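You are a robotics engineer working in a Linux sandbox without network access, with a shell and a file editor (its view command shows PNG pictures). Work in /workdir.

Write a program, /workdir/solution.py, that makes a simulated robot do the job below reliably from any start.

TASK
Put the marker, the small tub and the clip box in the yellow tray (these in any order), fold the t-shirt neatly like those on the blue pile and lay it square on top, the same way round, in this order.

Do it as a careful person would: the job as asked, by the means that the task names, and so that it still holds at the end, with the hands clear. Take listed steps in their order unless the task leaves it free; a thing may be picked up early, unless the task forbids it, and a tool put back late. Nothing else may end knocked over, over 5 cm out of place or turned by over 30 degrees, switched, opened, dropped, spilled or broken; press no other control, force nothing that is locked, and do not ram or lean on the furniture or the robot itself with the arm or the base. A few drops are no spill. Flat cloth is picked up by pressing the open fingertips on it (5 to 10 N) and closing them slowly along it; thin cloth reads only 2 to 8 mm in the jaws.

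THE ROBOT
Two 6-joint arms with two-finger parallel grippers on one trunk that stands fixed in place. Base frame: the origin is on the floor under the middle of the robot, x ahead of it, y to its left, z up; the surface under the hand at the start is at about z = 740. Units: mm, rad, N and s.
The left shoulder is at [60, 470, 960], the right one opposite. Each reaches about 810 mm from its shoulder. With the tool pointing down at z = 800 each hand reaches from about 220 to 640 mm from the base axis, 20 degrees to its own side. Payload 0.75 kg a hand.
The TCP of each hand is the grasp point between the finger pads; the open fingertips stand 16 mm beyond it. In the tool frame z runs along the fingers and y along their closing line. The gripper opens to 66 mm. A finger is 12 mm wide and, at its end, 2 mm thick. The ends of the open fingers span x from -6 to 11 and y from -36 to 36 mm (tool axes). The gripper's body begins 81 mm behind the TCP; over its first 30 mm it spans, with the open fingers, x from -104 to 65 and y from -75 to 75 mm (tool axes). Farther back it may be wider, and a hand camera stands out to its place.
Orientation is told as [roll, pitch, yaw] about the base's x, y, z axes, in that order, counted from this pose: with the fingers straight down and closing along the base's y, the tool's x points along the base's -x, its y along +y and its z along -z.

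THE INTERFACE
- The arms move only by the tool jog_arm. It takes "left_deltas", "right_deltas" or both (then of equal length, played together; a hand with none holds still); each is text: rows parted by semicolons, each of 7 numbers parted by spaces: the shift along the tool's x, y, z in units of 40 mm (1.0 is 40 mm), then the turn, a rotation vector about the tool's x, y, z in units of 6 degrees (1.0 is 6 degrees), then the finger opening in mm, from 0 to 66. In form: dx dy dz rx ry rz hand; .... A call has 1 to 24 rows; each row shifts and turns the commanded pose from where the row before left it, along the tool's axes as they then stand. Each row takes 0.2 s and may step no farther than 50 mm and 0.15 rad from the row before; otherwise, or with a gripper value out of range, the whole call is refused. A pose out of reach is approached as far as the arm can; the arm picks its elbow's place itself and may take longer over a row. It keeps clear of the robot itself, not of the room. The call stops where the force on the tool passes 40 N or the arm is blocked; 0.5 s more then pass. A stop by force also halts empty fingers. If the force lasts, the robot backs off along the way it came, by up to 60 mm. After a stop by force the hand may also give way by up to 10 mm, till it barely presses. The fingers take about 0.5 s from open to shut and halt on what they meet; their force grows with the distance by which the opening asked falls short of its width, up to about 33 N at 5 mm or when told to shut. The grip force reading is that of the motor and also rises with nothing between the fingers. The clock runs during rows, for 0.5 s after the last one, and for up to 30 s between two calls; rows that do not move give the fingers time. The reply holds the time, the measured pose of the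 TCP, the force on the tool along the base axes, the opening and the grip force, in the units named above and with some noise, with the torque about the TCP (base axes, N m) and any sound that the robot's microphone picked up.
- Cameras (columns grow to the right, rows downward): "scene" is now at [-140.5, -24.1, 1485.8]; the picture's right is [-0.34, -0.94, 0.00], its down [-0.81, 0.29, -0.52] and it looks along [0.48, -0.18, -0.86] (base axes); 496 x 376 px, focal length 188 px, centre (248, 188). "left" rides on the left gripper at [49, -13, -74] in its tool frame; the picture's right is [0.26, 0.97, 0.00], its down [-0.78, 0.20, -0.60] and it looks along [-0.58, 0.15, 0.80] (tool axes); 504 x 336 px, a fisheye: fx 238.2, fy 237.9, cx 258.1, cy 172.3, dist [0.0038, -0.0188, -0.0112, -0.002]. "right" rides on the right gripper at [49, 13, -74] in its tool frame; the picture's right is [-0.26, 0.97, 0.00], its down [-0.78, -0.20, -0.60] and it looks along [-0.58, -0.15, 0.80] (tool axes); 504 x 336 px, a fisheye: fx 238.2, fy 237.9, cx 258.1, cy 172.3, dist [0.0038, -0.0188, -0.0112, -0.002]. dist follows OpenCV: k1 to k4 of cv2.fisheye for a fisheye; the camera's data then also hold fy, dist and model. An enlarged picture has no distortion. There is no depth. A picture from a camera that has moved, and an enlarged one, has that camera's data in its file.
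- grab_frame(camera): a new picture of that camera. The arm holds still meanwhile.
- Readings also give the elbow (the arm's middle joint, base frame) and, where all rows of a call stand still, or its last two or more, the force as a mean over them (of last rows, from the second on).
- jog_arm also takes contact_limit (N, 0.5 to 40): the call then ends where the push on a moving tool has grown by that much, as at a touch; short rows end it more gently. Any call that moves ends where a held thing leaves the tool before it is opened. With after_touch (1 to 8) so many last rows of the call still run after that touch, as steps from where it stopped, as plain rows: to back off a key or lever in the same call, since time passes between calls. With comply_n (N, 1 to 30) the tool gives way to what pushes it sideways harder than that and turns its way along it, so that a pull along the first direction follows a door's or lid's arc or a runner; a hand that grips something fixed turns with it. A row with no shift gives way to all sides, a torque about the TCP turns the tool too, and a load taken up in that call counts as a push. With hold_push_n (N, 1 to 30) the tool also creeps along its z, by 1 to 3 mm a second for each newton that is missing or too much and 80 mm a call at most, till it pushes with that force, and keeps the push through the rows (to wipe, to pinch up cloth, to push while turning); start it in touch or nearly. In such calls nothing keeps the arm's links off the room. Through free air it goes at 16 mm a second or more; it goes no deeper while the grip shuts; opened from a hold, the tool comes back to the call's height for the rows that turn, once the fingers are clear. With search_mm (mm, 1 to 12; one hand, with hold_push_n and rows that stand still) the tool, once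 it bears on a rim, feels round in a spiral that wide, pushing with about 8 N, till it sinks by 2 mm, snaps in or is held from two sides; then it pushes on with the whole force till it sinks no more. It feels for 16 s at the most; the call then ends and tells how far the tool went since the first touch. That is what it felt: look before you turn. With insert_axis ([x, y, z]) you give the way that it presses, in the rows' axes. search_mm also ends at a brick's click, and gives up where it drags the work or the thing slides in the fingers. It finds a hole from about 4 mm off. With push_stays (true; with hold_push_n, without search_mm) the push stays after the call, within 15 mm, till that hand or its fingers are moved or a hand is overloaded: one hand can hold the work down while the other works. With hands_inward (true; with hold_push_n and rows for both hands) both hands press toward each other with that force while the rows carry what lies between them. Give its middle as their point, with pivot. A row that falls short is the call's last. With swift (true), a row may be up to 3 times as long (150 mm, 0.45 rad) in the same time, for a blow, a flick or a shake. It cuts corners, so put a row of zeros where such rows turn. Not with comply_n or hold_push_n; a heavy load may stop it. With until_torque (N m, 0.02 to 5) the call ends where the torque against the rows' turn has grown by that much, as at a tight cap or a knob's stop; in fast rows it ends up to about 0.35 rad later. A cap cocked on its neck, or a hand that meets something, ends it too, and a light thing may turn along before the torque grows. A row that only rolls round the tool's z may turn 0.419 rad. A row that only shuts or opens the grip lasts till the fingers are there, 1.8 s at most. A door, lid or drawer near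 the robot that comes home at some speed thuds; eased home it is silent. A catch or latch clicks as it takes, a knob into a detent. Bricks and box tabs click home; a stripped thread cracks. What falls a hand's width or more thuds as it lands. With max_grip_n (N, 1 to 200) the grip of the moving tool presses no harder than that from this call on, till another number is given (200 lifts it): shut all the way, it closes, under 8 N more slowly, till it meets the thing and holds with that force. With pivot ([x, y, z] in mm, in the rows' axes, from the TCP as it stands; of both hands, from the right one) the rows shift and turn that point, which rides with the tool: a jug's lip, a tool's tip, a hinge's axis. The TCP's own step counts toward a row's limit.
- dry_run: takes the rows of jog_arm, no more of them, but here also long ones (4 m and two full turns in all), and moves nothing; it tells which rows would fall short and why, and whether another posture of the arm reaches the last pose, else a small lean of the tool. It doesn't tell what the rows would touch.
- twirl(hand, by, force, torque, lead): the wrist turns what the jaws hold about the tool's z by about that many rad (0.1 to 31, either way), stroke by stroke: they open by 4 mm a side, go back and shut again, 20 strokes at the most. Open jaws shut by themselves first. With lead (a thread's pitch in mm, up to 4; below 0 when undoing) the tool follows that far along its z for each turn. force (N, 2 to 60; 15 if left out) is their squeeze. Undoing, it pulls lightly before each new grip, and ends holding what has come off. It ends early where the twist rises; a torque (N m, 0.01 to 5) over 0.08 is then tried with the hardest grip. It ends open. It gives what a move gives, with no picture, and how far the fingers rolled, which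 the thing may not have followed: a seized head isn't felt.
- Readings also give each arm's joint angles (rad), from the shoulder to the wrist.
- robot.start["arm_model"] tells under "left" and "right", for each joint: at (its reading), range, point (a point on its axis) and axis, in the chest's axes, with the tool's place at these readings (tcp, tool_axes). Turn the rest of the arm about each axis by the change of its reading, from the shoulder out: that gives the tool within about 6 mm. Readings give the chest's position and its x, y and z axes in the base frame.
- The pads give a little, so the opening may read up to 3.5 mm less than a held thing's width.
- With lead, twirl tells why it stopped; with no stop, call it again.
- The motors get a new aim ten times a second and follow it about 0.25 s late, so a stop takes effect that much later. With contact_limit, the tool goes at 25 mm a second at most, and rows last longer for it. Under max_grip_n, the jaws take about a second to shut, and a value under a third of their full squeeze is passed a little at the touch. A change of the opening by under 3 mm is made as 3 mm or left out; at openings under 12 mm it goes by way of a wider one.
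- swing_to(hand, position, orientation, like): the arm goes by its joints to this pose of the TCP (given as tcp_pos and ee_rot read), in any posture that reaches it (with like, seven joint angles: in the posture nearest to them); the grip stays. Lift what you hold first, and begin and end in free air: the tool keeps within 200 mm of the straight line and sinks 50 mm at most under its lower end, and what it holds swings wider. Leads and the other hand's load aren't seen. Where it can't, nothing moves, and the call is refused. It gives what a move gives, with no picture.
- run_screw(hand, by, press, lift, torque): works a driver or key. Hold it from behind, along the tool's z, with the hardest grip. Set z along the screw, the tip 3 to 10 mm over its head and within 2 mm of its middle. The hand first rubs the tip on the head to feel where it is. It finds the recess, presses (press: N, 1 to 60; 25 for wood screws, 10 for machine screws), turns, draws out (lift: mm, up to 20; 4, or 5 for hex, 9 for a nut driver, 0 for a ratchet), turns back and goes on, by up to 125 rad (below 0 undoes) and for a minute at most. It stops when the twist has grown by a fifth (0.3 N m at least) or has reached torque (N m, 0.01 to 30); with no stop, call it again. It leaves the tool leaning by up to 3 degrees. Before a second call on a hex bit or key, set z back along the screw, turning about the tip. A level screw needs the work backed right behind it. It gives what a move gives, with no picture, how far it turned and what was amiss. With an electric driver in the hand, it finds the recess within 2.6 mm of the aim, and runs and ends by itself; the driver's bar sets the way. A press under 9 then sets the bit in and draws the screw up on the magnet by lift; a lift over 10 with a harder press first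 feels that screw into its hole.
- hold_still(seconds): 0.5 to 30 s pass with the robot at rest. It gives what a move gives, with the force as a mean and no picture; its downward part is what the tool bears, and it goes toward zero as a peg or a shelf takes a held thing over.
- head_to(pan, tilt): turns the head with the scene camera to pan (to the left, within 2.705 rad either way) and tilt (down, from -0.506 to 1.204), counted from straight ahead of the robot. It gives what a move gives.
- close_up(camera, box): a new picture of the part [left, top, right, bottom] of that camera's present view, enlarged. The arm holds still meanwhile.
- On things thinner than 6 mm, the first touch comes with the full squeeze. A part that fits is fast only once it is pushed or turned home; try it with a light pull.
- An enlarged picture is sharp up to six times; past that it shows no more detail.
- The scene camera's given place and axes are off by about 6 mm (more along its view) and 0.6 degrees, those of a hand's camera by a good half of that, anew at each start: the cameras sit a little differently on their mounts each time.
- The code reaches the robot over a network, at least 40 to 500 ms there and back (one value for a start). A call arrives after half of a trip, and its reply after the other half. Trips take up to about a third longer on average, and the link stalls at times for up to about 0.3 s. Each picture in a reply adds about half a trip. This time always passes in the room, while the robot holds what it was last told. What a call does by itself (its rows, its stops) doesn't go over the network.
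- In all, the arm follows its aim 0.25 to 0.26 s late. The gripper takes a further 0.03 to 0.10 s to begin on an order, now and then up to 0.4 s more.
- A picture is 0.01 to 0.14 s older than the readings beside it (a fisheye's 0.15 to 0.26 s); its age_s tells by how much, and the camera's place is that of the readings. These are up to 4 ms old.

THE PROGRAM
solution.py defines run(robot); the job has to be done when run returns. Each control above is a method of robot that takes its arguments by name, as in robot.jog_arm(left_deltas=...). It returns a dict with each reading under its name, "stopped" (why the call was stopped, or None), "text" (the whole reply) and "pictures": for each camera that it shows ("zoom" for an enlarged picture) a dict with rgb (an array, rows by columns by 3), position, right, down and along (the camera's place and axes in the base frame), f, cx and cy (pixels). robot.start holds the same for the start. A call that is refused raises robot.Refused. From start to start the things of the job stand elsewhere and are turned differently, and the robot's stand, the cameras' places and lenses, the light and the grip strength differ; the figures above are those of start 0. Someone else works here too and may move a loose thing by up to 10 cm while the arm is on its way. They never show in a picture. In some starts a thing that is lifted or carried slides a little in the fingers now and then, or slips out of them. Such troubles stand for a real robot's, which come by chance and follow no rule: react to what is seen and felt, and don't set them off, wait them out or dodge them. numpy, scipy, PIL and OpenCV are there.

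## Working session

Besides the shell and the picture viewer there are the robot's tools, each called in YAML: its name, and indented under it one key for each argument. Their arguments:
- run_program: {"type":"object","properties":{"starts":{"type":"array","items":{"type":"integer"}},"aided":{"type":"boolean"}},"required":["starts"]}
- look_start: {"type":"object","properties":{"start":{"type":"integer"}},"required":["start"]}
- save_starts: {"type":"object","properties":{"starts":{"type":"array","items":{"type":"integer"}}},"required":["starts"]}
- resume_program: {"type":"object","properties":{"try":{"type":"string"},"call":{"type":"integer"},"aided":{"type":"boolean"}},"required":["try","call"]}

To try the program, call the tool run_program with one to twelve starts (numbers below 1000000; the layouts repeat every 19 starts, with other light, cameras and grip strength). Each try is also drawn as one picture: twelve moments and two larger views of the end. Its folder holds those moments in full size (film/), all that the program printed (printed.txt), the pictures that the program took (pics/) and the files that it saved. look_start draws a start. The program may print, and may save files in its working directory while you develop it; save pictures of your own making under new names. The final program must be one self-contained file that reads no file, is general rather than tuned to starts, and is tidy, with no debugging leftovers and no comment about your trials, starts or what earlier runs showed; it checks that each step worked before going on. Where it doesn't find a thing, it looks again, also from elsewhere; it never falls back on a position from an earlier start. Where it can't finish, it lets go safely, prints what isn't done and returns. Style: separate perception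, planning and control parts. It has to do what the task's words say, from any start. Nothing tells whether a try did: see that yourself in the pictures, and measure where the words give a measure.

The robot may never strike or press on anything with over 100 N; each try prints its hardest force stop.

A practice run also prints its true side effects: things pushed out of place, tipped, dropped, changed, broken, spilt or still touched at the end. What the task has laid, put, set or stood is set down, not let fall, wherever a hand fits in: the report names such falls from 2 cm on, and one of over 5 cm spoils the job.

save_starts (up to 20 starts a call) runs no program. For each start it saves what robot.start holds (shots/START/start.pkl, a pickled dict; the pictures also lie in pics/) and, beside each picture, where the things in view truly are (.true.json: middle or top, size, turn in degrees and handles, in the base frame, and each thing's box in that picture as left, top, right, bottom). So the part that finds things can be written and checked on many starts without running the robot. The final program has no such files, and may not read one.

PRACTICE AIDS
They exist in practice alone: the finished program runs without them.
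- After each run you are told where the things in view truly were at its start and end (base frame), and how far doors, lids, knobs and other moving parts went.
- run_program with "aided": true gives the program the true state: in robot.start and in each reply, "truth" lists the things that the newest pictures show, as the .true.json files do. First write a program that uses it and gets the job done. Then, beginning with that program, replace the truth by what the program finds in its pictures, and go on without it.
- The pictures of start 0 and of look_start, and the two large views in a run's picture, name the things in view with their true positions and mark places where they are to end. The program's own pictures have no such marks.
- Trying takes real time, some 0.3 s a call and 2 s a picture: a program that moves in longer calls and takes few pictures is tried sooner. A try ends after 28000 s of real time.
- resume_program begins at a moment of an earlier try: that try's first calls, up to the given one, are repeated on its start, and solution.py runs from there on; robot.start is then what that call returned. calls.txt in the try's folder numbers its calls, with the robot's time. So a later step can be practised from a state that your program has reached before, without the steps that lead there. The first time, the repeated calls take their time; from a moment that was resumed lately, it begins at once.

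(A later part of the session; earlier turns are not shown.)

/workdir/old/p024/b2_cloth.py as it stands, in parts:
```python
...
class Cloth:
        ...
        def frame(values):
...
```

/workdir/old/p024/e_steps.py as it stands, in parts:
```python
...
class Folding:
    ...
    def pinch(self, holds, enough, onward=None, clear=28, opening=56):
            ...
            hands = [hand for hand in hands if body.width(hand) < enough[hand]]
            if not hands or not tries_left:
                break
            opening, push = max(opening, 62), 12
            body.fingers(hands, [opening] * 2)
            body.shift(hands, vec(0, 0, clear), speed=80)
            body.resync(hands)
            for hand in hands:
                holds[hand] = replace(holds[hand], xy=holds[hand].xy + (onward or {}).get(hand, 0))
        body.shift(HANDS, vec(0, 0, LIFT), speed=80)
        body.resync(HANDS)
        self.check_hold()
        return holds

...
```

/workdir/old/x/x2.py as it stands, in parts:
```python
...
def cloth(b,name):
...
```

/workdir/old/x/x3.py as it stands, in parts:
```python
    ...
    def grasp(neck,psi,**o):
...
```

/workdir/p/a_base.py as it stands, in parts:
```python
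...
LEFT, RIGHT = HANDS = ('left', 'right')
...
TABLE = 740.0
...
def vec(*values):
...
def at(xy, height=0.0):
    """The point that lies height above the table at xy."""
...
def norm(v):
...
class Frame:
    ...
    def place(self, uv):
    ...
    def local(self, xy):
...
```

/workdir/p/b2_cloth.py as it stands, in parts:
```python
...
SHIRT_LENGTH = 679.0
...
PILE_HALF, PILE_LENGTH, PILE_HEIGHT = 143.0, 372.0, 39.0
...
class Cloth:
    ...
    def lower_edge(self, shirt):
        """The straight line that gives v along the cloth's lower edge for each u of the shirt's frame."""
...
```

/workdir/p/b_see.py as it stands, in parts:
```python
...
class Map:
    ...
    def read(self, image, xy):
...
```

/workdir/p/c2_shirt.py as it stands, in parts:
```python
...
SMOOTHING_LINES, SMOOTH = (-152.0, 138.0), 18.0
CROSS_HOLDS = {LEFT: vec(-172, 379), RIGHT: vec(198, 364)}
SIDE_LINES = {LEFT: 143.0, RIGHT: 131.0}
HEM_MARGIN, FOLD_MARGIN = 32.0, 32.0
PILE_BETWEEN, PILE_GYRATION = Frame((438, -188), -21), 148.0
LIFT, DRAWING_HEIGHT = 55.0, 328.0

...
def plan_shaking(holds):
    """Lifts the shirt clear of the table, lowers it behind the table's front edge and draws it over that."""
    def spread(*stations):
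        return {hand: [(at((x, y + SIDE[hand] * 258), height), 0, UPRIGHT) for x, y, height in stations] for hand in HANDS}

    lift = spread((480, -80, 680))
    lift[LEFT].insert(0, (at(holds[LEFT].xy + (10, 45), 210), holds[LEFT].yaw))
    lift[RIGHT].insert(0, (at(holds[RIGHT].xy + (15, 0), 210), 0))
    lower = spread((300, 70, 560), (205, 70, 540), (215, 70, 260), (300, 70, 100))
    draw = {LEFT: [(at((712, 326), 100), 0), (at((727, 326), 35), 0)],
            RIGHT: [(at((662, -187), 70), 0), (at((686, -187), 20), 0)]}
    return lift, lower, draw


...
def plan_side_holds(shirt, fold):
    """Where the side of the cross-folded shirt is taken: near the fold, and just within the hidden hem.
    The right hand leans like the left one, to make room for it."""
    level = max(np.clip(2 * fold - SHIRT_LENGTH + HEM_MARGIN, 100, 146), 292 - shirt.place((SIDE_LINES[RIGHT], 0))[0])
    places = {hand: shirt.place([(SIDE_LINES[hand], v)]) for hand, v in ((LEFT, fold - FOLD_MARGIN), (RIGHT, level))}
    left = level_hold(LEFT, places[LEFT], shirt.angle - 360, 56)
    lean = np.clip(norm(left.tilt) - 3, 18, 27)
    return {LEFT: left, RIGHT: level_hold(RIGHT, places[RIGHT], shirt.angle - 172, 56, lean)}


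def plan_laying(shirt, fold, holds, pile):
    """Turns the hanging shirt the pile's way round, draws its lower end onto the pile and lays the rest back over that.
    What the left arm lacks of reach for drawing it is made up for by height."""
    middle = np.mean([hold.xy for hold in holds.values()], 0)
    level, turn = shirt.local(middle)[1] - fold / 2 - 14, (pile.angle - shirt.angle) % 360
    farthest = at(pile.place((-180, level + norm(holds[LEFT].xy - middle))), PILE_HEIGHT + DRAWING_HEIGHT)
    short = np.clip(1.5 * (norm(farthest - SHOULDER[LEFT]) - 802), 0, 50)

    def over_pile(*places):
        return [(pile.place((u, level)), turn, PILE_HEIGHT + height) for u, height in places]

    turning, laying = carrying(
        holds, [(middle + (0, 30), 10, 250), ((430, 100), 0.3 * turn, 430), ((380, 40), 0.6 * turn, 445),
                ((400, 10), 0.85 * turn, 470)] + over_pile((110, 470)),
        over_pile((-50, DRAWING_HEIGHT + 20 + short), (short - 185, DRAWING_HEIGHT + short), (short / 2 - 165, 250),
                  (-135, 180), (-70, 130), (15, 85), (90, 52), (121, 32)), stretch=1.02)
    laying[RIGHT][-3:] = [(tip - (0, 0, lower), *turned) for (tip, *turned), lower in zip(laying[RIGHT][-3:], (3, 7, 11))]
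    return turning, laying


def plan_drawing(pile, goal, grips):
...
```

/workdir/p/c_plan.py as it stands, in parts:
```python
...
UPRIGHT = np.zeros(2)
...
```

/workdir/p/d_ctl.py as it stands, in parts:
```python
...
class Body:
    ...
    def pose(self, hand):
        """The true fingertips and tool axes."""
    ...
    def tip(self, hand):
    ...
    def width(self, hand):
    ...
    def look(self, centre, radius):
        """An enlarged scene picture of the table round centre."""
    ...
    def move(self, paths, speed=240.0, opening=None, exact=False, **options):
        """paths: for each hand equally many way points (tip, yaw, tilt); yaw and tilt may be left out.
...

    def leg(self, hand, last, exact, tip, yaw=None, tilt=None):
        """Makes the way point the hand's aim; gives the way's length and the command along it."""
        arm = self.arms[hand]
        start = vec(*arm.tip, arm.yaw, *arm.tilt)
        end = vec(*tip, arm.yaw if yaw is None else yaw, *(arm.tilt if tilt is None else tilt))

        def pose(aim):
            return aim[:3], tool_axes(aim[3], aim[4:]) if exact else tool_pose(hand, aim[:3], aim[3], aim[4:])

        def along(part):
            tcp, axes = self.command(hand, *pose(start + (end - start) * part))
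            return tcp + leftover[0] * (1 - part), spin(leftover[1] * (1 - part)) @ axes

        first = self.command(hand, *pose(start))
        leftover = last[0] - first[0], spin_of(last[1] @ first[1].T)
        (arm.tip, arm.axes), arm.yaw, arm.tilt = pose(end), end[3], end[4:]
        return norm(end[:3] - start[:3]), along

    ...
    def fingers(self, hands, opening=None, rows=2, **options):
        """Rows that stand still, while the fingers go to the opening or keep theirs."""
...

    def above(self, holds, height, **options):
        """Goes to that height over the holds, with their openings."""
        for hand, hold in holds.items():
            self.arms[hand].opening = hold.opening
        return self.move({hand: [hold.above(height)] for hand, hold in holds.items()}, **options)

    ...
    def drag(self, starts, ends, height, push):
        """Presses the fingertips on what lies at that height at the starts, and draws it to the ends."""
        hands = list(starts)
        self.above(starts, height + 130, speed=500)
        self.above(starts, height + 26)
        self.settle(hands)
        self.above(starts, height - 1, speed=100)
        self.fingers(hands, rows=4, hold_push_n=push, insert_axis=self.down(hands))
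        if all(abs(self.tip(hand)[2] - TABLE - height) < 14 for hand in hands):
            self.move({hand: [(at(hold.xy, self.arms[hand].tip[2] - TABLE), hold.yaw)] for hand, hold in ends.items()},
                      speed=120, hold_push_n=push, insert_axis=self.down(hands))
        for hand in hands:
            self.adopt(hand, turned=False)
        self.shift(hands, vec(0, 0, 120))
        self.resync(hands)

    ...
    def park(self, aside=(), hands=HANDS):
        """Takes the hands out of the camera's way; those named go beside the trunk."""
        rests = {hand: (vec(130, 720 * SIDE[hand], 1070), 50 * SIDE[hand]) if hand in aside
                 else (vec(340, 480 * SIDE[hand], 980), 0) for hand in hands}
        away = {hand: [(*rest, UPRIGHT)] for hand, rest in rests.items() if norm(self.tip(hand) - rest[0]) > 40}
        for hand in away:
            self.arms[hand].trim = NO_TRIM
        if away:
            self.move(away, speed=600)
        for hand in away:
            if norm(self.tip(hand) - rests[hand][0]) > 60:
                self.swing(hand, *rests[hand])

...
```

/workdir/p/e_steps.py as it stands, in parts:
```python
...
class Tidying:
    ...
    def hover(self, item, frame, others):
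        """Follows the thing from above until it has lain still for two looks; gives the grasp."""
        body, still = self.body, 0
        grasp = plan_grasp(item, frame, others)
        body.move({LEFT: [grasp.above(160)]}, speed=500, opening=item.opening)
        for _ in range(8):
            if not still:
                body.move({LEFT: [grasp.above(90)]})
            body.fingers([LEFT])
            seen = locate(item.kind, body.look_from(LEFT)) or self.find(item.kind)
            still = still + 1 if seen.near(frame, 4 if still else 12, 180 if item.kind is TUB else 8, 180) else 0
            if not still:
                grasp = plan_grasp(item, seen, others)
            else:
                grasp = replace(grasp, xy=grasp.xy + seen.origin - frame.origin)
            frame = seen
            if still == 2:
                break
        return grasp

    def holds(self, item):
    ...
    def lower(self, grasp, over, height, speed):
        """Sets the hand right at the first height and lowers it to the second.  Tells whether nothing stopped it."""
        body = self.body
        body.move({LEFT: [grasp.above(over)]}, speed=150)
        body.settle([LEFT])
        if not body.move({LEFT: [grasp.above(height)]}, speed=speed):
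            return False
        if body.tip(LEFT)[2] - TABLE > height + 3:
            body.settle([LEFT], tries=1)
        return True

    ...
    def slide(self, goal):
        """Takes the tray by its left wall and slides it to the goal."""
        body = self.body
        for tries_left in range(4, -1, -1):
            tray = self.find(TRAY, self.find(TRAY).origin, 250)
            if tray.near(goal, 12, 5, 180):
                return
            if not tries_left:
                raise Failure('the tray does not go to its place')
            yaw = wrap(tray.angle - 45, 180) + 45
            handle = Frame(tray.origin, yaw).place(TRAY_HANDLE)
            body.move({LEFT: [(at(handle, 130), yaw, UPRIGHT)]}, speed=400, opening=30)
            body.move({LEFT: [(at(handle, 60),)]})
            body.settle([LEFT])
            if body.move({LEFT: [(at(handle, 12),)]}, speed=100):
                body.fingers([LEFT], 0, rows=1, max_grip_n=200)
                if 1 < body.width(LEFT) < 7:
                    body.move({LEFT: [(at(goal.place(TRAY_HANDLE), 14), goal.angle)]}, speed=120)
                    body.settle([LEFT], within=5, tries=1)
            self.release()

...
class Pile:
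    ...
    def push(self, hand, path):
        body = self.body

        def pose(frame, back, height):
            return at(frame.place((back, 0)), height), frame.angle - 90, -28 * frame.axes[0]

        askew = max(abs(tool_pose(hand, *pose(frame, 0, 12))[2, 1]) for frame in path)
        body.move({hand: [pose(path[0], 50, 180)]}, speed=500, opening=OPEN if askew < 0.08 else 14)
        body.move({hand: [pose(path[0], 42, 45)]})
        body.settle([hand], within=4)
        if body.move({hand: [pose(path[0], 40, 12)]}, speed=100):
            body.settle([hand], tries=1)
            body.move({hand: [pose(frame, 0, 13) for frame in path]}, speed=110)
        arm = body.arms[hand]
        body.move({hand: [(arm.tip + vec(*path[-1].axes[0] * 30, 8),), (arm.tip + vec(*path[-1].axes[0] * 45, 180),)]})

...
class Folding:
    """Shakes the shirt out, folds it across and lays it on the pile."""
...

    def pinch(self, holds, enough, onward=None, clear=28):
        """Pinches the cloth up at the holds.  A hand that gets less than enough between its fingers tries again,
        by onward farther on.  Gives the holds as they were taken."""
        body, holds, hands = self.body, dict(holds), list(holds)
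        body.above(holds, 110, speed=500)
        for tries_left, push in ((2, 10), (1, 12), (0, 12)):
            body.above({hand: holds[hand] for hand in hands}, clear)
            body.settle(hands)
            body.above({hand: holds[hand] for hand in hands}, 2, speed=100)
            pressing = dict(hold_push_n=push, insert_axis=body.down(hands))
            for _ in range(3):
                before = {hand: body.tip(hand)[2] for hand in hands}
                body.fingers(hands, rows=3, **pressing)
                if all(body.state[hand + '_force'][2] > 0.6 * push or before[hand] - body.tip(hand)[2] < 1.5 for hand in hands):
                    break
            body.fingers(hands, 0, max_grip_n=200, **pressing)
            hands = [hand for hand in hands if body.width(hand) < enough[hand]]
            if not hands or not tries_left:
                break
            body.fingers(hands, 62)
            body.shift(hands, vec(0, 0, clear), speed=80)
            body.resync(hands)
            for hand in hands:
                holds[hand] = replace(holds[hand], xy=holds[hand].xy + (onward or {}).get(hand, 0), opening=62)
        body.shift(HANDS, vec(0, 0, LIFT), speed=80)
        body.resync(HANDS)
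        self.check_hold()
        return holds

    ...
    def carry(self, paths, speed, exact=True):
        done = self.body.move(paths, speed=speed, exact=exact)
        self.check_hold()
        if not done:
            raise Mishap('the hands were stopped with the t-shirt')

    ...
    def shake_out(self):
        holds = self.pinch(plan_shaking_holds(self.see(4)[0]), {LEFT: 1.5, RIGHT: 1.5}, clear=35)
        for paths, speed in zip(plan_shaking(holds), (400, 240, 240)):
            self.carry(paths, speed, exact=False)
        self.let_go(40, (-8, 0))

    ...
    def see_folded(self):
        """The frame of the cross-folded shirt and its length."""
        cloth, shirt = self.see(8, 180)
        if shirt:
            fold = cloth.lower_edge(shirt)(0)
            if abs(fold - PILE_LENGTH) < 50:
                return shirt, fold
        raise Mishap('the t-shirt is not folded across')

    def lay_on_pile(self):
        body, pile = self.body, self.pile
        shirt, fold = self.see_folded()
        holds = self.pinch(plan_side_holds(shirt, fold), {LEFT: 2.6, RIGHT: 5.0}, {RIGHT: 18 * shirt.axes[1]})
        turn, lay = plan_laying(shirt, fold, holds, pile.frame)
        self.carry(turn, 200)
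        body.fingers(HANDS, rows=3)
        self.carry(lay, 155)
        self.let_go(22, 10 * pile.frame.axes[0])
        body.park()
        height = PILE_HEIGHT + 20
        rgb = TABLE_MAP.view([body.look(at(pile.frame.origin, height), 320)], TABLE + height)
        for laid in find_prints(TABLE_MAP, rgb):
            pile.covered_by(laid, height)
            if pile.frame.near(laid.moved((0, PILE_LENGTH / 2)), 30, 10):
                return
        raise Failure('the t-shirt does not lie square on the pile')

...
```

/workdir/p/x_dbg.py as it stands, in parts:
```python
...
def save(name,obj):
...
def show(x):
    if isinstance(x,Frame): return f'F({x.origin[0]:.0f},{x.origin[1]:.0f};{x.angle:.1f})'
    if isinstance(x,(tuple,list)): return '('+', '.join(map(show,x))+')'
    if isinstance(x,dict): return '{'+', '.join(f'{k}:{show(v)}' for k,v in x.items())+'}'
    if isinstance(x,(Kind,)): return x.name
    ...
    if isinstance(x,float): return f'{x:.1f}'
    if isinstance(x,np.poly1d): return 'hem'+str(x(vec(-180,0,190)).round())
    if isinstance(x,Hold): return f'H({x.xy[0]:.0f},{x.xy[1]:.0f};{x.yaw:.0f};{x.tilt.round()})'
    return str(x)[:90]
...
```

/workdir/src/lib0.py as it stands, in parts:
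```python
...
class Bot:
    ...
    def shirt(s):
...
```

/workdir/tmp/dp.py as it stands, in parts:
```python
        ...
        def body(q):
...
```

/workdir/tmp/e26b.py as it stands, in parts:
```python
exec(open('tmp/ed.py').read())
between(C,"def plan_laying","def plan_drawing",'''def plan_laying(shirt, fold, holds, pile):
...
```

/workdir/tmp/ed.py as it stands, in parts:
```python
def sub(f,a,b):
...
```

```bash
cd /workdir; cat > tmp/e27.py <<'EOF'
exec(open('tmp/ed.py').read())
sub(C,"CROSS_HOLDS = {LEFT: vec(-172, 379), RIGHT: vec(198, 364)}","CROSS_HOLDS = {LEFT: vec(-172, 372), RIGHT: vec(198, 363)}")
sub(C,"HEM_MARGIN, FOLD_MARGIN = 32.0, 32.0","HEM_MARGIN, FOLD_MARGIN = 32.0, 30.0")
sub(C,"""    level = max(np.clip(2 * fold - SHIRT_LENGTH + HEM_MARGIN, 100, 146), 292 - shirt.place((SIDE_LINES[RIGHT], 0))[0])
    places = {hand: shirt.place([(SIDE_LINES[hand], v)]) for hand, v in ((LEFT, fold - FOLD_MARGIN), (RIGHT, level))}
""","""    length = fold(SIDE_LINES[LEFT])
    level = max(np.clip(2 * length - SHIRT_LENGTH + HEM_MARGIN, 102, 140), 292 - shirt.place((SIDE_LINES[RIGHT], 0))[0])
    places = {hand: shirt.place([(SIDE_LINES[hand], v)]) for hand, v in ((LEFT, length - FOLD_MARGIN), (RIGHT, level))}
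""")
sub(C,"shirt.angle - 172, 56, lean)","shirt.angle - 172, 64, lean)")
sub(C,"shirt.local(middle)[1] - fold / 2 - 14,","shirt.local(middle)[1] - fold(0) / 2 - 14,")
sub(C,"""    laying[RIGHT][-3:] = [(tip - (0, 0, lower), *turned) for (tip, *turned), lower in zip(laying[RIGHT][-3:], (3, 7, 11))]
""","""    laying[RIGHT][-3:] = [(tip - (0, 0, lower), *turned) for (tip, *turned), lower in zip(laying[RIGHT][-3:], (3, 7, 11))]
    laying[LEFT] = [(tip + vec(*pile.axes[0], 0) * np.interp(pile.local(tip)[0], (-165, -110), (20, 0)), *turned)
                    for tip, *turned in laying[LEFT]]
""")
sub(C,"pile.place((-180, level + norm","pile.place((-165, level + norm")
sub(C,"LIFT, DRAWING_HEIGHT = 55.0, 328.0","LIFT, DRAWING_HEIGHT = 55.0, 326.0")
sub(C,"""    lift = spread((480, -80, 680))
    lift[LEFT].insert(0, (at(holds[LEFT].xy + (10, 45), 210), holds[LEFT].yaw))
    lift[RIGHT].insert(0, (at(holds[RIGHT].xy + (15, 0), 210), 0))
""","""    lift = spread((480, -80, 680))
    lift[LEFT].insert(0, (at(holds[LEFT].xy + (10, 45), 210), holds[LEFT].yaw))
    lift[RIGHT].insert(0, (at(holds[RIGHT].xy + (15, 0), 210), 0))
""")
sub(E,"""            fold = cloth.lower_edge(shirt)(0)
            if abs(fold - PILE_LENGTH) < 50:""","""            fold = cloth.lower_edge(shirt)
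            if abs(fold(0) - PILE_LENGTH) < 50:""")
sub(E,'"""The frame of the cross-folded shirt and its length."""','"""The frame of the cross-folded shirt and the line of its fold."""')
sub(E,"{LEFT: 2.6, RIGHT: 5.0}, {RIGHT: 18 * shirt.axes[1]})","{LEFT: 2.6, RIGHT: 4.4}, {RIGHT: 18 * shirt.axes[1]}, push=12)")
sub(E,"def pinch(self, holds, enough, onward=None, clear=28):","def pinch(self, holds, enough, onward=None, clear=28, push=10):")
sub(E,"for tries_left, push in ((2, 10), (1, 12), (0, 12)):","for tries_left, push in ((2, push), (1, 12), (0, 12)):")
sub(E,"body.fingers(hands, 62)","body.fingers(hands, 64)"); sub(E,"opening=62)","opening=64)")
sub(E,"zip(plan_shaking(holds), (400, 240, 240))","zip(plan_shaking(holds), (320, 240, 240))")
sub(E,"done = self.body.move(paths, speed=speed, exact=exact)","done = self.body.travel(paths, speed, exact=exact)")
sub(E,"""        if body.tip(LEFT)[2] - TABLE > height + 3:
""","""        tip, axes = body.pose(LEFT)
        if tip[2] - TABLE - abs(axes[2, 1]) * body.width(LEFT) / 2 > height + 3:
""")
sub(D,"    def leg(self","""    def travel(self, paths, speed, **options):
        \"\"\"Moves through free air.  Hands that are stopped go on once more, slowly, from the nearest way point.\"\"\"
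        if self.move(paths, speed, **options):
            return True
        nearest = np.argmin(sum(norm(np.array([point[0] for point in path]) - self.tip(hand)) for hand, path in paths.items()))
        return self.move({hand: path[nearest:] for hand, path in paths.items()}, 140, **options)

    def leg(self""")
sub(D,"""    def above(self, holds, height, **options):""","""    def approach(self, holds, height):
        \"\"\"Goes quickly to that height over the holds, with their openings.\"\"\"
        for hand, hold in holds.items():
            self.arms[hand].opening = hold.opening
        self.travel({hand: [hold.above(height)] for hand, hold in holds.items()}, 450)

    def above(self, holds, height, **options):""")
sub(D,"""        \"\"\"Goes to that height over the holds, with their openings.\"\"\"
        for hand, hold in holds.items():
            self.arms[hand].opening = hold.opening
""","")
sub(D,"self.above(starts, height + 130, speed=500)","self.approach(starts, height + 130)")
sub(E,"body.above(holds, 110, speed=500)","body.approach(holds, 110)")
sub(D,"self.move(away, speed=600)","self.travel(away, 500)")
sub(E,"body.move({LEFT: [grasp.above(160)]}, speed=500, opening=item.opening)","body.travel({LEFT: [grasp.above(160)]}, 450, opening=item.opening)")
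sub(E,"body.move({LEFT: [(at(handle, 130), yaw, UPRIGHT)]}, speed=400, opening=30)","body.travel({LEFT: [(at(handle, 130), yaw, UPRIGHT)]}, 400, opening=30)")
sub(E,"body.move({hand: [pose(path[0], 50, 180)]}, speed=500, opening","body.travel({hand: [pose(path[0], 50, 180)]}, 450, opening")
sub(E,"holds[hand].xy + (onward or {}).get(hand, 0), opening=64)","holds[hand].xy + (onward or {}).get(hand, 0))")
sub(X,"if isinstance(x,np.poly1d): return 'hem'+str(x(vec(-180,0,190)).round())","if isinstance(x,np.poly1d): return f'{x(0):.1f} {x(-150):.0f} {x(150):.0f}'")
EOF
python3 tmp/e27.py; cat > p/x_var.py <<'EOF'
_carry=Folding.carry
def carry(s,paths,speed,**k):
    b=s.body
    def shot(): b.look(at(s.pile.frame.place((-40,100)),190),330); save('phang',LOOKS[-1]['cam']['rgb'])
    if speed!=155: return _carry(s,paths,speed,**k)
    shot(); n=len(paths[LEFT]); far=int(np.argmin([s.pile.frame.local(p[0])[0] for p in paths[RIGHT]]))
    cuts=[0,far+1,far+5,far+8,n]
    for a,z in zip(cuts,cuts[1:]):
        _carry(s,{h:p[a:z] for h,p in paths.items()},speed,**k)
        if z<n: shot()
Folding.carry=carry
EOF
./mk.sh a_base.py b_see.py b1_things.py b2_cloth.py c_plan.py c1_things.py c2_shirt.py d_ctl.py e_steps.py x_dbg.py x_var.py; python3 mock.py 7 2>&1 | tail; sed -n '/lay_on_pile/,/LAID/p' log.txt 2>/dev/null | cut -c1-200; ls
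```

```text
Not done: the t-shirt is not folded neatly on the pile (the t-shirt does not lie square on the pile).
push (F(438,-188;-21.0), F(562,-740;10.0), 82.0) -> F(421,-268;-3.2) contact [143.  83.]
push (F(421,-268;-3.2), F(562,-740;10.0), 1000) -> F(450,-429;23.6) contact [143.  62.]
push (F(450,-429;23.6), F(562,-740;10.0), 1000) -> F(514,-582;22.0) contact [143.  -4.]
push (F(514,-582;22.0), F(562,-740;10.0), 1000) -> F(562,-740;11.9) contact [143. -23.]
7 ok 272
big.py
cal0.py
cal1.py
cal2.py
cal3.py
cal4.py
cal5.py
cal6.py
fake.py
meas.py
mk.sh
mkres.py
mock.py
ms.py
multi.py
old
p
pics
pics.py
pz.py
runs
sag.py
shots
solution.py
src
start0
tcl.py
tmp
viz.py
```

```bash
cd /workdir; mkdir -p old/p027; cp p/*.py old/p027/
```

```text
(no output)
```

run_program:
  starts: [55,56,57,58,59,60,61,62,63,64,65,66]
  aided: true

```text
start 55: the program ran to its end; ended at 444 s after 268 calls; force stops 0; side effects: none; picture: runs/027_start55/film.png
truly, at the start (base frame, mm): marker middle [600.0, 191.0, 750.0], turned -98.0 degrees; yellow tray top [360.0, 189.0, 744.0], turned -93.0 degrees; small tub middle [500.0, 204.0, 763.0], turned -85.0 degrees; clip box middle [504.0, 103.0, 754.0], turned -138.0 degrees; work t-shirt middle [543.0, -171.0, 757.0], its own corners (two of the hem, then the upper outer ends) [[769.0, -450.0, 742.0], [291.0, -436.0, 742.0], [457.0, 14.0, 743.0], [637.0, -1.0, 741.0]], the middle of its top edge [566.0, -48.0, 776.0], 49% lying open; yellow tray middle [360.0, 189.0, 755.0], turned -93.0 degrees
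truly, at the end (base frame, mm): marker middle [399.0, 195.0, 754.0], turned -91.0 degrees; yellow tray top [366.0, 194.0, 744.0], turned -92.0 degrees; small tub middle [339.0, 247.0, 767.0], turned -91.0 degrees; clip box middle [342.0, 149.0, 758.0], turned -92.0 degrees; work t-shirt middle [482.0, -700.0, 788.0], its own corners (two of the hem, then the upper outer ends) [[606.0, -630.0, 781.0], [587.0, -709.0, 783.0], [498.0, -653.0, 780.0], [582.0, -700.0, 781.0]], the middle of its top edge [672.0, -675.0, 781.0], 32% lying open; folded blue t-shirt middle [500.0, -698.0, 769.0], turned -83.0 degrees; folded blue t-shirt middle [515.0, -687.0, 749.0], turned -86.0 degrees; yellow tray middle [366.0, 194.0, 755.0], turned -92.0 degrees

start 56: the program ran to its end; ended at 320 s after 246 calls; force stops 0; side effects: none; picture: runs/027_start56/film.png
truly, at the start (base frame, mm): marker middle [638.0, 176.0, 750.0], turned -93.0 degrees; yellow tray top [364.0, 160.0, 744.0], turned -82.0 degrees; small tub middle [515.0, 228.0, 763.0], turned -81.0 degrees; clip box middle [498.0, 129.0, 754.0], turned -105.0 degrees; work t-shirt middle [543.0, -171.0, 757.0], its own corners (two of the hem, then the upper outer ends) [[769.0, -450.0, 742.0], [291.0, -436.0, 742.0], [457.0, 14.0, 743.0], [637.0, -1.0, 741.0]], the middle of its top edge [566.0, -48.0, 776.0], 49% lying open; yellow tray middle [364.0, 160.0, 755.0], turned -82.0 degrees
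truly, at the end (base frame, mm): marker middle [397.0, 169.0, 754.0], turned -83.0 degrees; yellow tray top [359.0, 163.0, 744.0], turned -83.0 degrees; small tub middle [324.0, 211.0, 767.0], turned -97.0 degrees; clip box middle [344.0, 110.0, 758.0], turned -84.0 degrees; work t-shirt middle [560.0, -723.0, 789.0], its own corners (two of the hem, then the upper outer ends) [[680.0, -674.0, 782.0], [698.0, -778.0, 781.0], [604.0, -686.0, 780.0], [630.0, -764.0, 787.0]], the middle of its top edge [746.0, -705.0, 781.0], 31% lying open; yellow tray middle [359.0, 163.0, 755.0], turned -83.0 degrees; folded blue t-shirt middle [572.0, -720.0, 769.0], turned -87.0 degrees; folded blue t-shirt middle [587.0, -712.0, 749.0], turned -89.0 degrees

start 57: the program ran to its end; ended at 395 s after 248 calls; force stops 0; side effects: none; picture: runs/027_start57/film.png
truly, at the start (base frame, mm): marker middle [644.0, 165.0, 750.0], turned -50.0 degrees; yellow tray top [347.0, 167.0, 744.0], turned -89.0 degrees; small tub middle [491.0, 228.0, 763.0], turned -79.0 degrees; clip box middle [515.0, 84.0, 754.0], turned -105.0 degrees; work t-shirt middle [543.0, -171.0, 757.0], its own corners (two of the hem, then the upper outer ends) [[769.0, -449.0, 742.0], [292.0, -436.0, 742.0], [457.0, 14.0, 743.0], [637.0, 0.0, 741.0]], the middle of its top edge [566.0, -48.0, 776.0], 49% lying open; yellow tray middle [347.0, 167.0, 755.0], turned -89.0 degrees
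truly, at the end (base frame, mm): marker middle [383.0, 169.0, 754.0], turned -89.0 degrees; yellow tray top [345.0, 171.0, 744.0], turned -89.0 degrees; small tub middle [317.0, 217.0, 767.0], turned -94.0 degrees; clip box middle [320.0, 127.0, 758.0], turned -88.0 degrees; work t-shirt middle [507.0, -742.0, 789.0], its own corners (two of the hem, then the upper outer ends) [[629.0, -699.0, 782.0], [633.0, -795.0, 782.0], [571.0, -707.0, 780.0], [567.0, -785.0, 788.0]], the middle of its top edge [649.0, -755.0, 781.0], 30% lying open; folded blue t-shirt middle [511.0, -737.0, 769.0], turned -94.0 degrees; yellow tray middle [345.0, 171.0, 755.0], turned -89.0 degrees; folded blue t-shirt middle [528.0, -737.0, 749.0], turned -96.0 degrees

start 58: the program ran to its end; ended at 405 s after 263 calls; force stops 0; side effects: none; picture: runs/027_start58/film.png
truly, at the start (base frame, mm): marker middle [595.0, 174.0, 750.0], turned -111.0 degrees; yellow tray top [355.0, 155.0, 744.0], turned -85.0 degrees; small tub middle [504.0, 221.0, 763.0], turned -73.0 degrees; clip box middle [508.0, 70.0, 754.0], turned -90.0 degrees; work t-shirt middle [543.0, -171.0, 757.0], its own corners (two of the hem, then the upper outer ends) [[769.0, -450.0, 742.0], [291.0, -436.0, 742.0], [457.0, 14.0, 743.0], [637.0, -1.0, 741.0]], the middle of its top edge [566.0, -48.0, 776.0], 49% lying open; yellow tray middle [355.0, 155.0, 755.0], turned -85.0 degrees
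truly, at the end (base frame, mm): marker middle [391.0, 157.0, 754.0], turned -84.0 degrees; yellow tray top [352.0, 154.0, 744.0], turned -85.0 degrees; small tub middle [321.0, 200.0, 767.0], turned -88.0 degrees; clip box middle [334.0, 106.0, 758.0], turned -85.0 degrees; work t-shirt middle [554.0, -756.0, 789.0], its own corners (two of the hem, then the upper outer ends) [[672.0, -689.0, 781.0], [689.0, -752.0, 781.0], [581.0, -706.0, 780.0], [613.0, -792.0, 788.0]], the middle of its top edge [737.0, -715.0, 781.0], 30% lying open; yellow tray middle [352.0, 154.0, 755.0], turned -85.0 degrees; folded blue t-shirt middle [566.0, -746.0, 769.0], turned -81.0 degrees; folded blue t-shirt middle [580.0, -735.0, 749.0], turned -84.0 degrees

start 59: the program ran to its end; ended at 342 s after 250 calls; force stops 0; side effects: none; picture: runs/027_start59/film.png
truly, at the start (base frame, mm): marker middle [660.0, 170.0, 750.0], turned -77.0 degrees; yellow tray top [356.0, 161.0, 744.0], turned -94.0 degrees; small tub middle [513.0, 242.0, 763.0], turned -73.0 degrees; clip box middle [518.0, 136.0, 754.0], turned -93.0 degrees; work t-shirt middle [543.0, -171.0, 757.0], its own corners (two of the hem, then the upper outer ends) [[769.0, -450.0, 742.0], [291.0, -436.0, 742.0], [457.0, 14.0, 743.0], [637.0, -1.0, 741.0]], the middle of its top edge [566.0, -48.0, 776.0], 49% lying open; yellow tray middle [356.0, 161.0, 755.0], turned -94.0 degrees
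truly, at the end (base frame, mm): marker middle [407.0, 159.0, 754.0], turned -96.0 degrees; yellow tray top [365.0, 161.0, 744.0], turned -95.0 degrees; small tub middle [338.0, 222.0, 767.0], turned -90.0 degrees; clip box middle [339.0, 120.0, 758.0], turned -94.0 degrees; work t-shirt middle [537.0, -742.0, 789.0], its own corners (two of the hem, then the upper outer ends) [[678.0, -673.0, 781.0], [675.0, -788.0, 781.0], [585.0, -703.0, 780.0], [602.0, -782.0, 787.0]], the middle of its top edge [720.0, -730.0, 781.0], 30% lying open; yellow tray middle [365.0, 161.0, 755.0], turned -95.0 degrees; folded blue t-shirt middle [550.0, -737.0, 769.0], turned -88.0 degrees; folded blue t-shirt middle [568.0, -733.0, 749.0], turned -91.0 degrees

start 60: the program ran to its end; ended at 343 s after 283 calls; force stops 2, the hardest at 53 N; side effects: none; picture: runs/027_start60/film.png
truly, at the start (base frame, mm): marker middle [569.0, 117.0, 750.0], turned -92.0 degrees; yellow tray top [346.0, 233.0, 744.0], turned -90.0 degrees; small tub middle [494.0, 239.0, 763.0], turned -80.0 degrees; clip box middle [497.0, 126.0, 754.0], turned -131.0 degrees; work t-shirt middle [543.0, -171.0, 757.0], its own corners (two of the hem, then the upper outer ends) [[769.0, -450.0, 742.0], [291.0, -436.0, 742.0], [457.0, 14.0, 743.0], [637.0, -1.0, 741.0]], the middle of its top edge [566.0, -48.0, 776.0], 49% lying open; yellow tray middle [346.0, 233.0, 755.0], turned -90.0 degrees
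truly, at the end (base frame, mm): marker middle [783.0, 509.0, 754.0], turned 0.0 degrees; small tub middle [733.0, 444.0, 767.0], turned 4.0 degrees; clip box middle [829.0, 447.0, 758.0], turned 1.0 degrees; work t-shirt middle [583.0, -727.0, 790.0], its own corners (two of the hem, then the upper outer ends) [[685.0, -643.0, 783.0], [721.0, -747.0, 783.0], [645.0, -680.0, 780.0], [640.0, -747.0, 784.0]], the middle of its top edge [764.0, -673.0, 781.0], 31% lying open; folded blue t-shirt middle [595.0, -720.0, 769.0], turned -79.0 degrees; folded blue t-shirt middle [608.0, -708.0, 749.0], turned -82.0 degrees
Not done: the filled tray is not where it stood (the tray does not go to its place).

start 61: the program ran to its end; ended at 400 s after 244 calls; force stops 0; side effects: none; picture: runs/027_start61/film.png
truly, at the start (base frame, mm): marker middle [609.0, 145.0, 750.0], turned -73.0 degrees; yellow tray top [362.0, 210.0, 744.0], turned -90.0 degrees; small tub middle [505.0, 238.0, 763.0], turned -73.0 degrees; clip box middle [497.0, 127.0, 754.0], turned -101.0 degrees; work t-shirt middle [543.0, -171.0, 757.0], its own corners (two of the hem, then the upper outer ends) [[769.0, -450.0, 742.0], [291.0, -436.0, 742.0], [457.0, 14.0, 743.0], [637.0, -1.0, 741.0]], the middle of its top edge [566.0, -48.0, 776.0], 49% lying open; yellow tray middle [362.0, 210.0, 755.0], turned -90.0 degrees
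truly, at the end (base frame, mm): marker middle [404.0, 208.0, 754.0], turned -92.0 degrees; yellow tray top [366.0, 207.0, 744.0], turned -90.0 degrees; small tub middle [339.0, 257.0, 767.0], turned -83.0 degrees; clip box middle [342.0, 161.0, 758.0], turned -90.0 degrees; work t-shirt middle [549.0, -733.0, 788.0], its own corners (two of the hem, then the upper outer ends) [[665.0, -669.0, 782.0], [680.0, -768.0, 781.0], [585.0, -692.0, 780.0], [619.0, -765.0, 785.0]], the middle of its top edge [740.0, -698.0, 781.0], 32% lying open; yellow tray middle [366.0, 207.0, 755.0], turned -90.0 degrees; folded blue t-shirt middle [569.0, -722.0, 769.0], turned -82.0 degrees; folded blue t-shirt middle [583.0, -706.0, 749.0], turned -85.0 degrees

start 62: the program ran to its end; ended at 420 s after 254 calls; force stops 0; side effects: none; picture: runs/027_start62/film.png
truly, at the start (base frame, mm): marker middle [654.0, 100.0, 750.0], turned -79.0 degrees; yellow tray top [372.0, 147.0, 744.0], turned -89.0 degrees; small tub middle [512.0, 208.0, 763.0], turned -58.0 degrees; clip box middle [518.0, 118.0, 754.0], turned -90.0 degrees; work t-shirt middle [543.0, -171.0, 757.0], its own corners (two of the hem, then the upper outer ends) [[769.0, -450.0, 742.0], [291.0, -436.0, 742.0], [457.0, 14.0, 743.0], [637.0, -1.0, 741.0]], the middle of its top edge [566.0, -48.0, 776.0], 49% lying open; yellow tray middle [372.0, 147.0, 755.0], turned -89.0 degrees
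truly, at the end (base frame, mm): marker middle [411.0, 150.0, 754.0], turned -92.0 degrees; yellow tray top [372.0, 146.0, 744.0], turned -89.0 degrees; small tub middle [341.0, 196.0, 767.0], turned -71.0 degrees; clip box middle [348.0, 100.0, 758.0], turned -89.0 degrees; work t-shirt middle [542.0, -713.0, 788.0], its own corners (two of the hem, then the upper outer ends) [[671.0, -684.0, 781.0], [676.0, -777.0, 781.0], [618.0, -685.0, 780.0], [575.0, -767.0, 787.0]], the middle of its top edge [732.0, -711.0, 776.0], 30% lying open; folded blue t-shirt middle [542.0, -709.0, 769.0], turned -99.0 degrees; folded blue t-shirt middle [557.0, -712.0, 749.0], turned -101.0 degrees; yellow tray middle [372.0, 146.0, 755.0], turned -89.0 degrees

start 63: the program ran to its end; ended at 343 s after 255 calls; force stops 0; side effects: none; picture: runs/027_start63/film.png
truly, at the start (base frame, mm): marker middle [624.0, 193.0, 750.0], turned -71.0 degrees; yellow tray top [365.0, 190.0, 744.0], turned -90.0 degrees; small tub middle [505.0, 253.0, 763.0], turned -78.0 degrees; clip box middle [510.0, 139.0, 754.0], turned -102.0 degrees; work t-shirt middle [543.0, -171.0, 757.0], its own corners (two of the hem, then the upper outer ends) [[769.0, -449.0, 742.0], [292.0, -436.0, 742.0], [457.0, 14.0, 743.0], [637.0, 0.0, 741.0]], the middle of its top edge [566.0, -48.0, 776.0], 49% lying open; yellow tray middle [365.0, 190.0, 755.0], turned -90.0 degrees
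truly, at the end (base frame, mm): marker middle [411.0, 190.0, 754.0], turned -90.0 degrees; yellow tray top [370.0, 191.0, 744.0], turned -90.0 degrees; small tub middle [340.0, 245.0, 767.0], turned -93.0 degrees; clip box middle [345.0, 143.0, 758.0], turned -89.0 degrees; work t-shirt middle [590.0, -757.0, 790.0], its own corners (two of the hem, then the upper outer ends) [[694.0, -628.0, 791.0], [702.0, -778.0, 781.0], [629.0, -714.0, 780.0], [664.0, -790.0, 790.0]], the middle of its top edge [775.0, -716.0, 781.0], 31% lying open; yellow tray middle [370.0, 191.0, 755.0], turned -90.0 degrees; folded blue t-shirt middle [607.0, -744.0, 769.0], turned -80.0 degrees; folded blue t-shirt middle [620.0, -727.0, 749.0], turned -82.0 degrees

start 64: the program ran to its end; ended at 334 s after 246 calls; force stops 0; side effects: none; picture: runs/027_start64/film.png
truly, at the start (base frame, mm): marker middle [575.0, 169.0, 750.0], turned -88.0 degrees; yellow tray top [344.0, 221.0, 744.0], turned -91.0 degrees; small tub middle [502.0, 232.0, 763.0], turned -48.0 degrees; clip box middle [497.0, 105.0, 754.0], turned -74.0 degrees; work t-shirt middle [543.0, -171.0, 757.0], its own corners (two of the hem, then the upper outer ends) [[769.0, -450.0, 742.0], [291.0, -436.0, 742.0], [457.0, 14.0, 743.0], [637.0, -1.0, 741.0]], the middle of its top edge [566.0, -48.0, 776.0], 49% lying open; yellow tray middle [344.0, 221.0, 755.0], turned -91.0 degrees
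truly, at the end (base frame, mm): marker middle [379.0, 221.0, 754.0], turned -91.0 degrees; yellow tray top [344.0, 220.0, 744.0], turned -90.0 degrees; small tub middle [319.0, 269.0, 767.0], turned -57.0 degrees; clip box middle [320.0, 174.0, 758.0], turned -89.0 degrees; work t-shirt middle [529.0, -751.0, 789.0], its own corners (two of the hem, then the upper outer ends) [[644.0, -721.0, 791.0], [671.0, -836.0, 781.0], [605.0, -717.0, 780.0], [575.0, -801.0, 789.0]], the middle of its top edge [717.0, -753.0, 781.0], 30% lying open; yellow tray middle [344.0, 220.0, 755.0], turned -90.0 degrees; folded blue t-shirt middle [541.0, -749.0, 769.0], turned -96.0 degrees; folded blue t-shirt middle [558.0, -753.0, 749.0], turned -97.0 degrees

start 65: the program ran to its end; ended at 369 s after 267 calls; force stops 0; side effects: none; picture: runs/027_start65/film.png
truly, at the start (base frame, mm): marker middle [607.0, 118.0, 750.0], turned -75.0 degrees; yellow tray top [351.0, 147.0, 744.0], turned -90.0 degrees; small tub middle [510.0, 242.0, 763.0], turned -72.0 degrees; clip box middle [497.0, 83.0, 754.0], turned -129.0 degrees; work t-shirt middle [543.0, -171.0, 757.0], its own corners (two of the hem, then the upper outer ends) [[769.0, -450.0, 742.0], [291.0, -436.0, 742.0], [457.0, 14.0, 743.0], [637.0, -1.0, 741.0]], the middle of its top edge [566.0, -48.0, 776.0], 49% lying open; yellow tray middle [351.0, 147.0, 755.0], turned -90.0 degrees
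truly, at the end (base frame, mm): marker middle [389.0, 146.0, 754.0], turned -93.0 degrees; yellow tray top [351.0, 148.0, 744.0], turned -91.0 degrees; small tub middle [326.0, 200.0, 767.0], turned -91.0 degrees; clip box middle [328.0, 99.0, 758.0], turned -92.0 degrees; work t-shirt middle [633.0, -750.0, 790.0], its own corners (two of the hem, then the upper outer ends) [[764.0, -703.0, 781.0], [760.0, -785.0, 780.0], [679.0, -712.0, 780.0], [729.0, -745.0, 784.0]], the middle of its top edge [820.0, -756.0, 781.0], 31% lying open; yellow tray middle [351.0, 148.0, 755.0], turned -91.0 degrees

start 66: the program ran to its end; ended at 338 s after 253 calls; force stops 0; side effects: none; picture: runs/027_start66/film.png
truly, at the start (base frame, mm): marker middle [611.0, 139.0, 750.0], turned -60.0 degrees; yellow tray top [363.0, 180.0, 744.0], turned -95.0 degrees; small tub middle [508.0, 205.0, 763.0], turned -96.0 degrees; clip box middle [517.0, 125.0, 754.0], turned -87.0 degrees; work t-shirt middle [543.0, -171.0, 757.0], its own corners (two of the hem, then the upper outer ends) [[769.0, -450.0, 742.0], [291.0, -436.0, 742.0], [457.0, 14.0, 743.0], [637.0, -1.0, 741.0]], the middle of its top edge [566.0, -48.0, 776.0], 49% lying open; yellow tray middle [363.0, 180.0, 755.0], turned -95.0 degrees
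truly, at the end (base frame, mm): marker middle [403.0, 182.0, 754.0], turned -95.0 degrees; yellow tray top [364.0, 183.0, 744.0], turned -94.0 degrees; small tub middle [336.0, 210.0, 767.0], turned -98.0 degrees; clip box middle [334.0, 137.0, 758.0], turned -94.0 degrees; work t-shirt middle [505.0, -705.0, 789.0], its own corners (two of the hem, then the upper outer ends) [[639.0, -690.0, 781.0], [610.0, -773.0, 781.0], [560.0, -683.0, 780.0], [552.0, -762.0, 786.0]], the middle of its top edge [694.0, -744.0, 781.0], 31% lying open; folded blue t-shirt middle [527.0, -700.0, 769.0], turned -106.0 degrees; folded blue t-shirt middle [545.0, -688.0, 749.0], turned -106.0 degrees; yellow tray middle [364.0, 183.0, 755.0], turned -94.0 degrees
```

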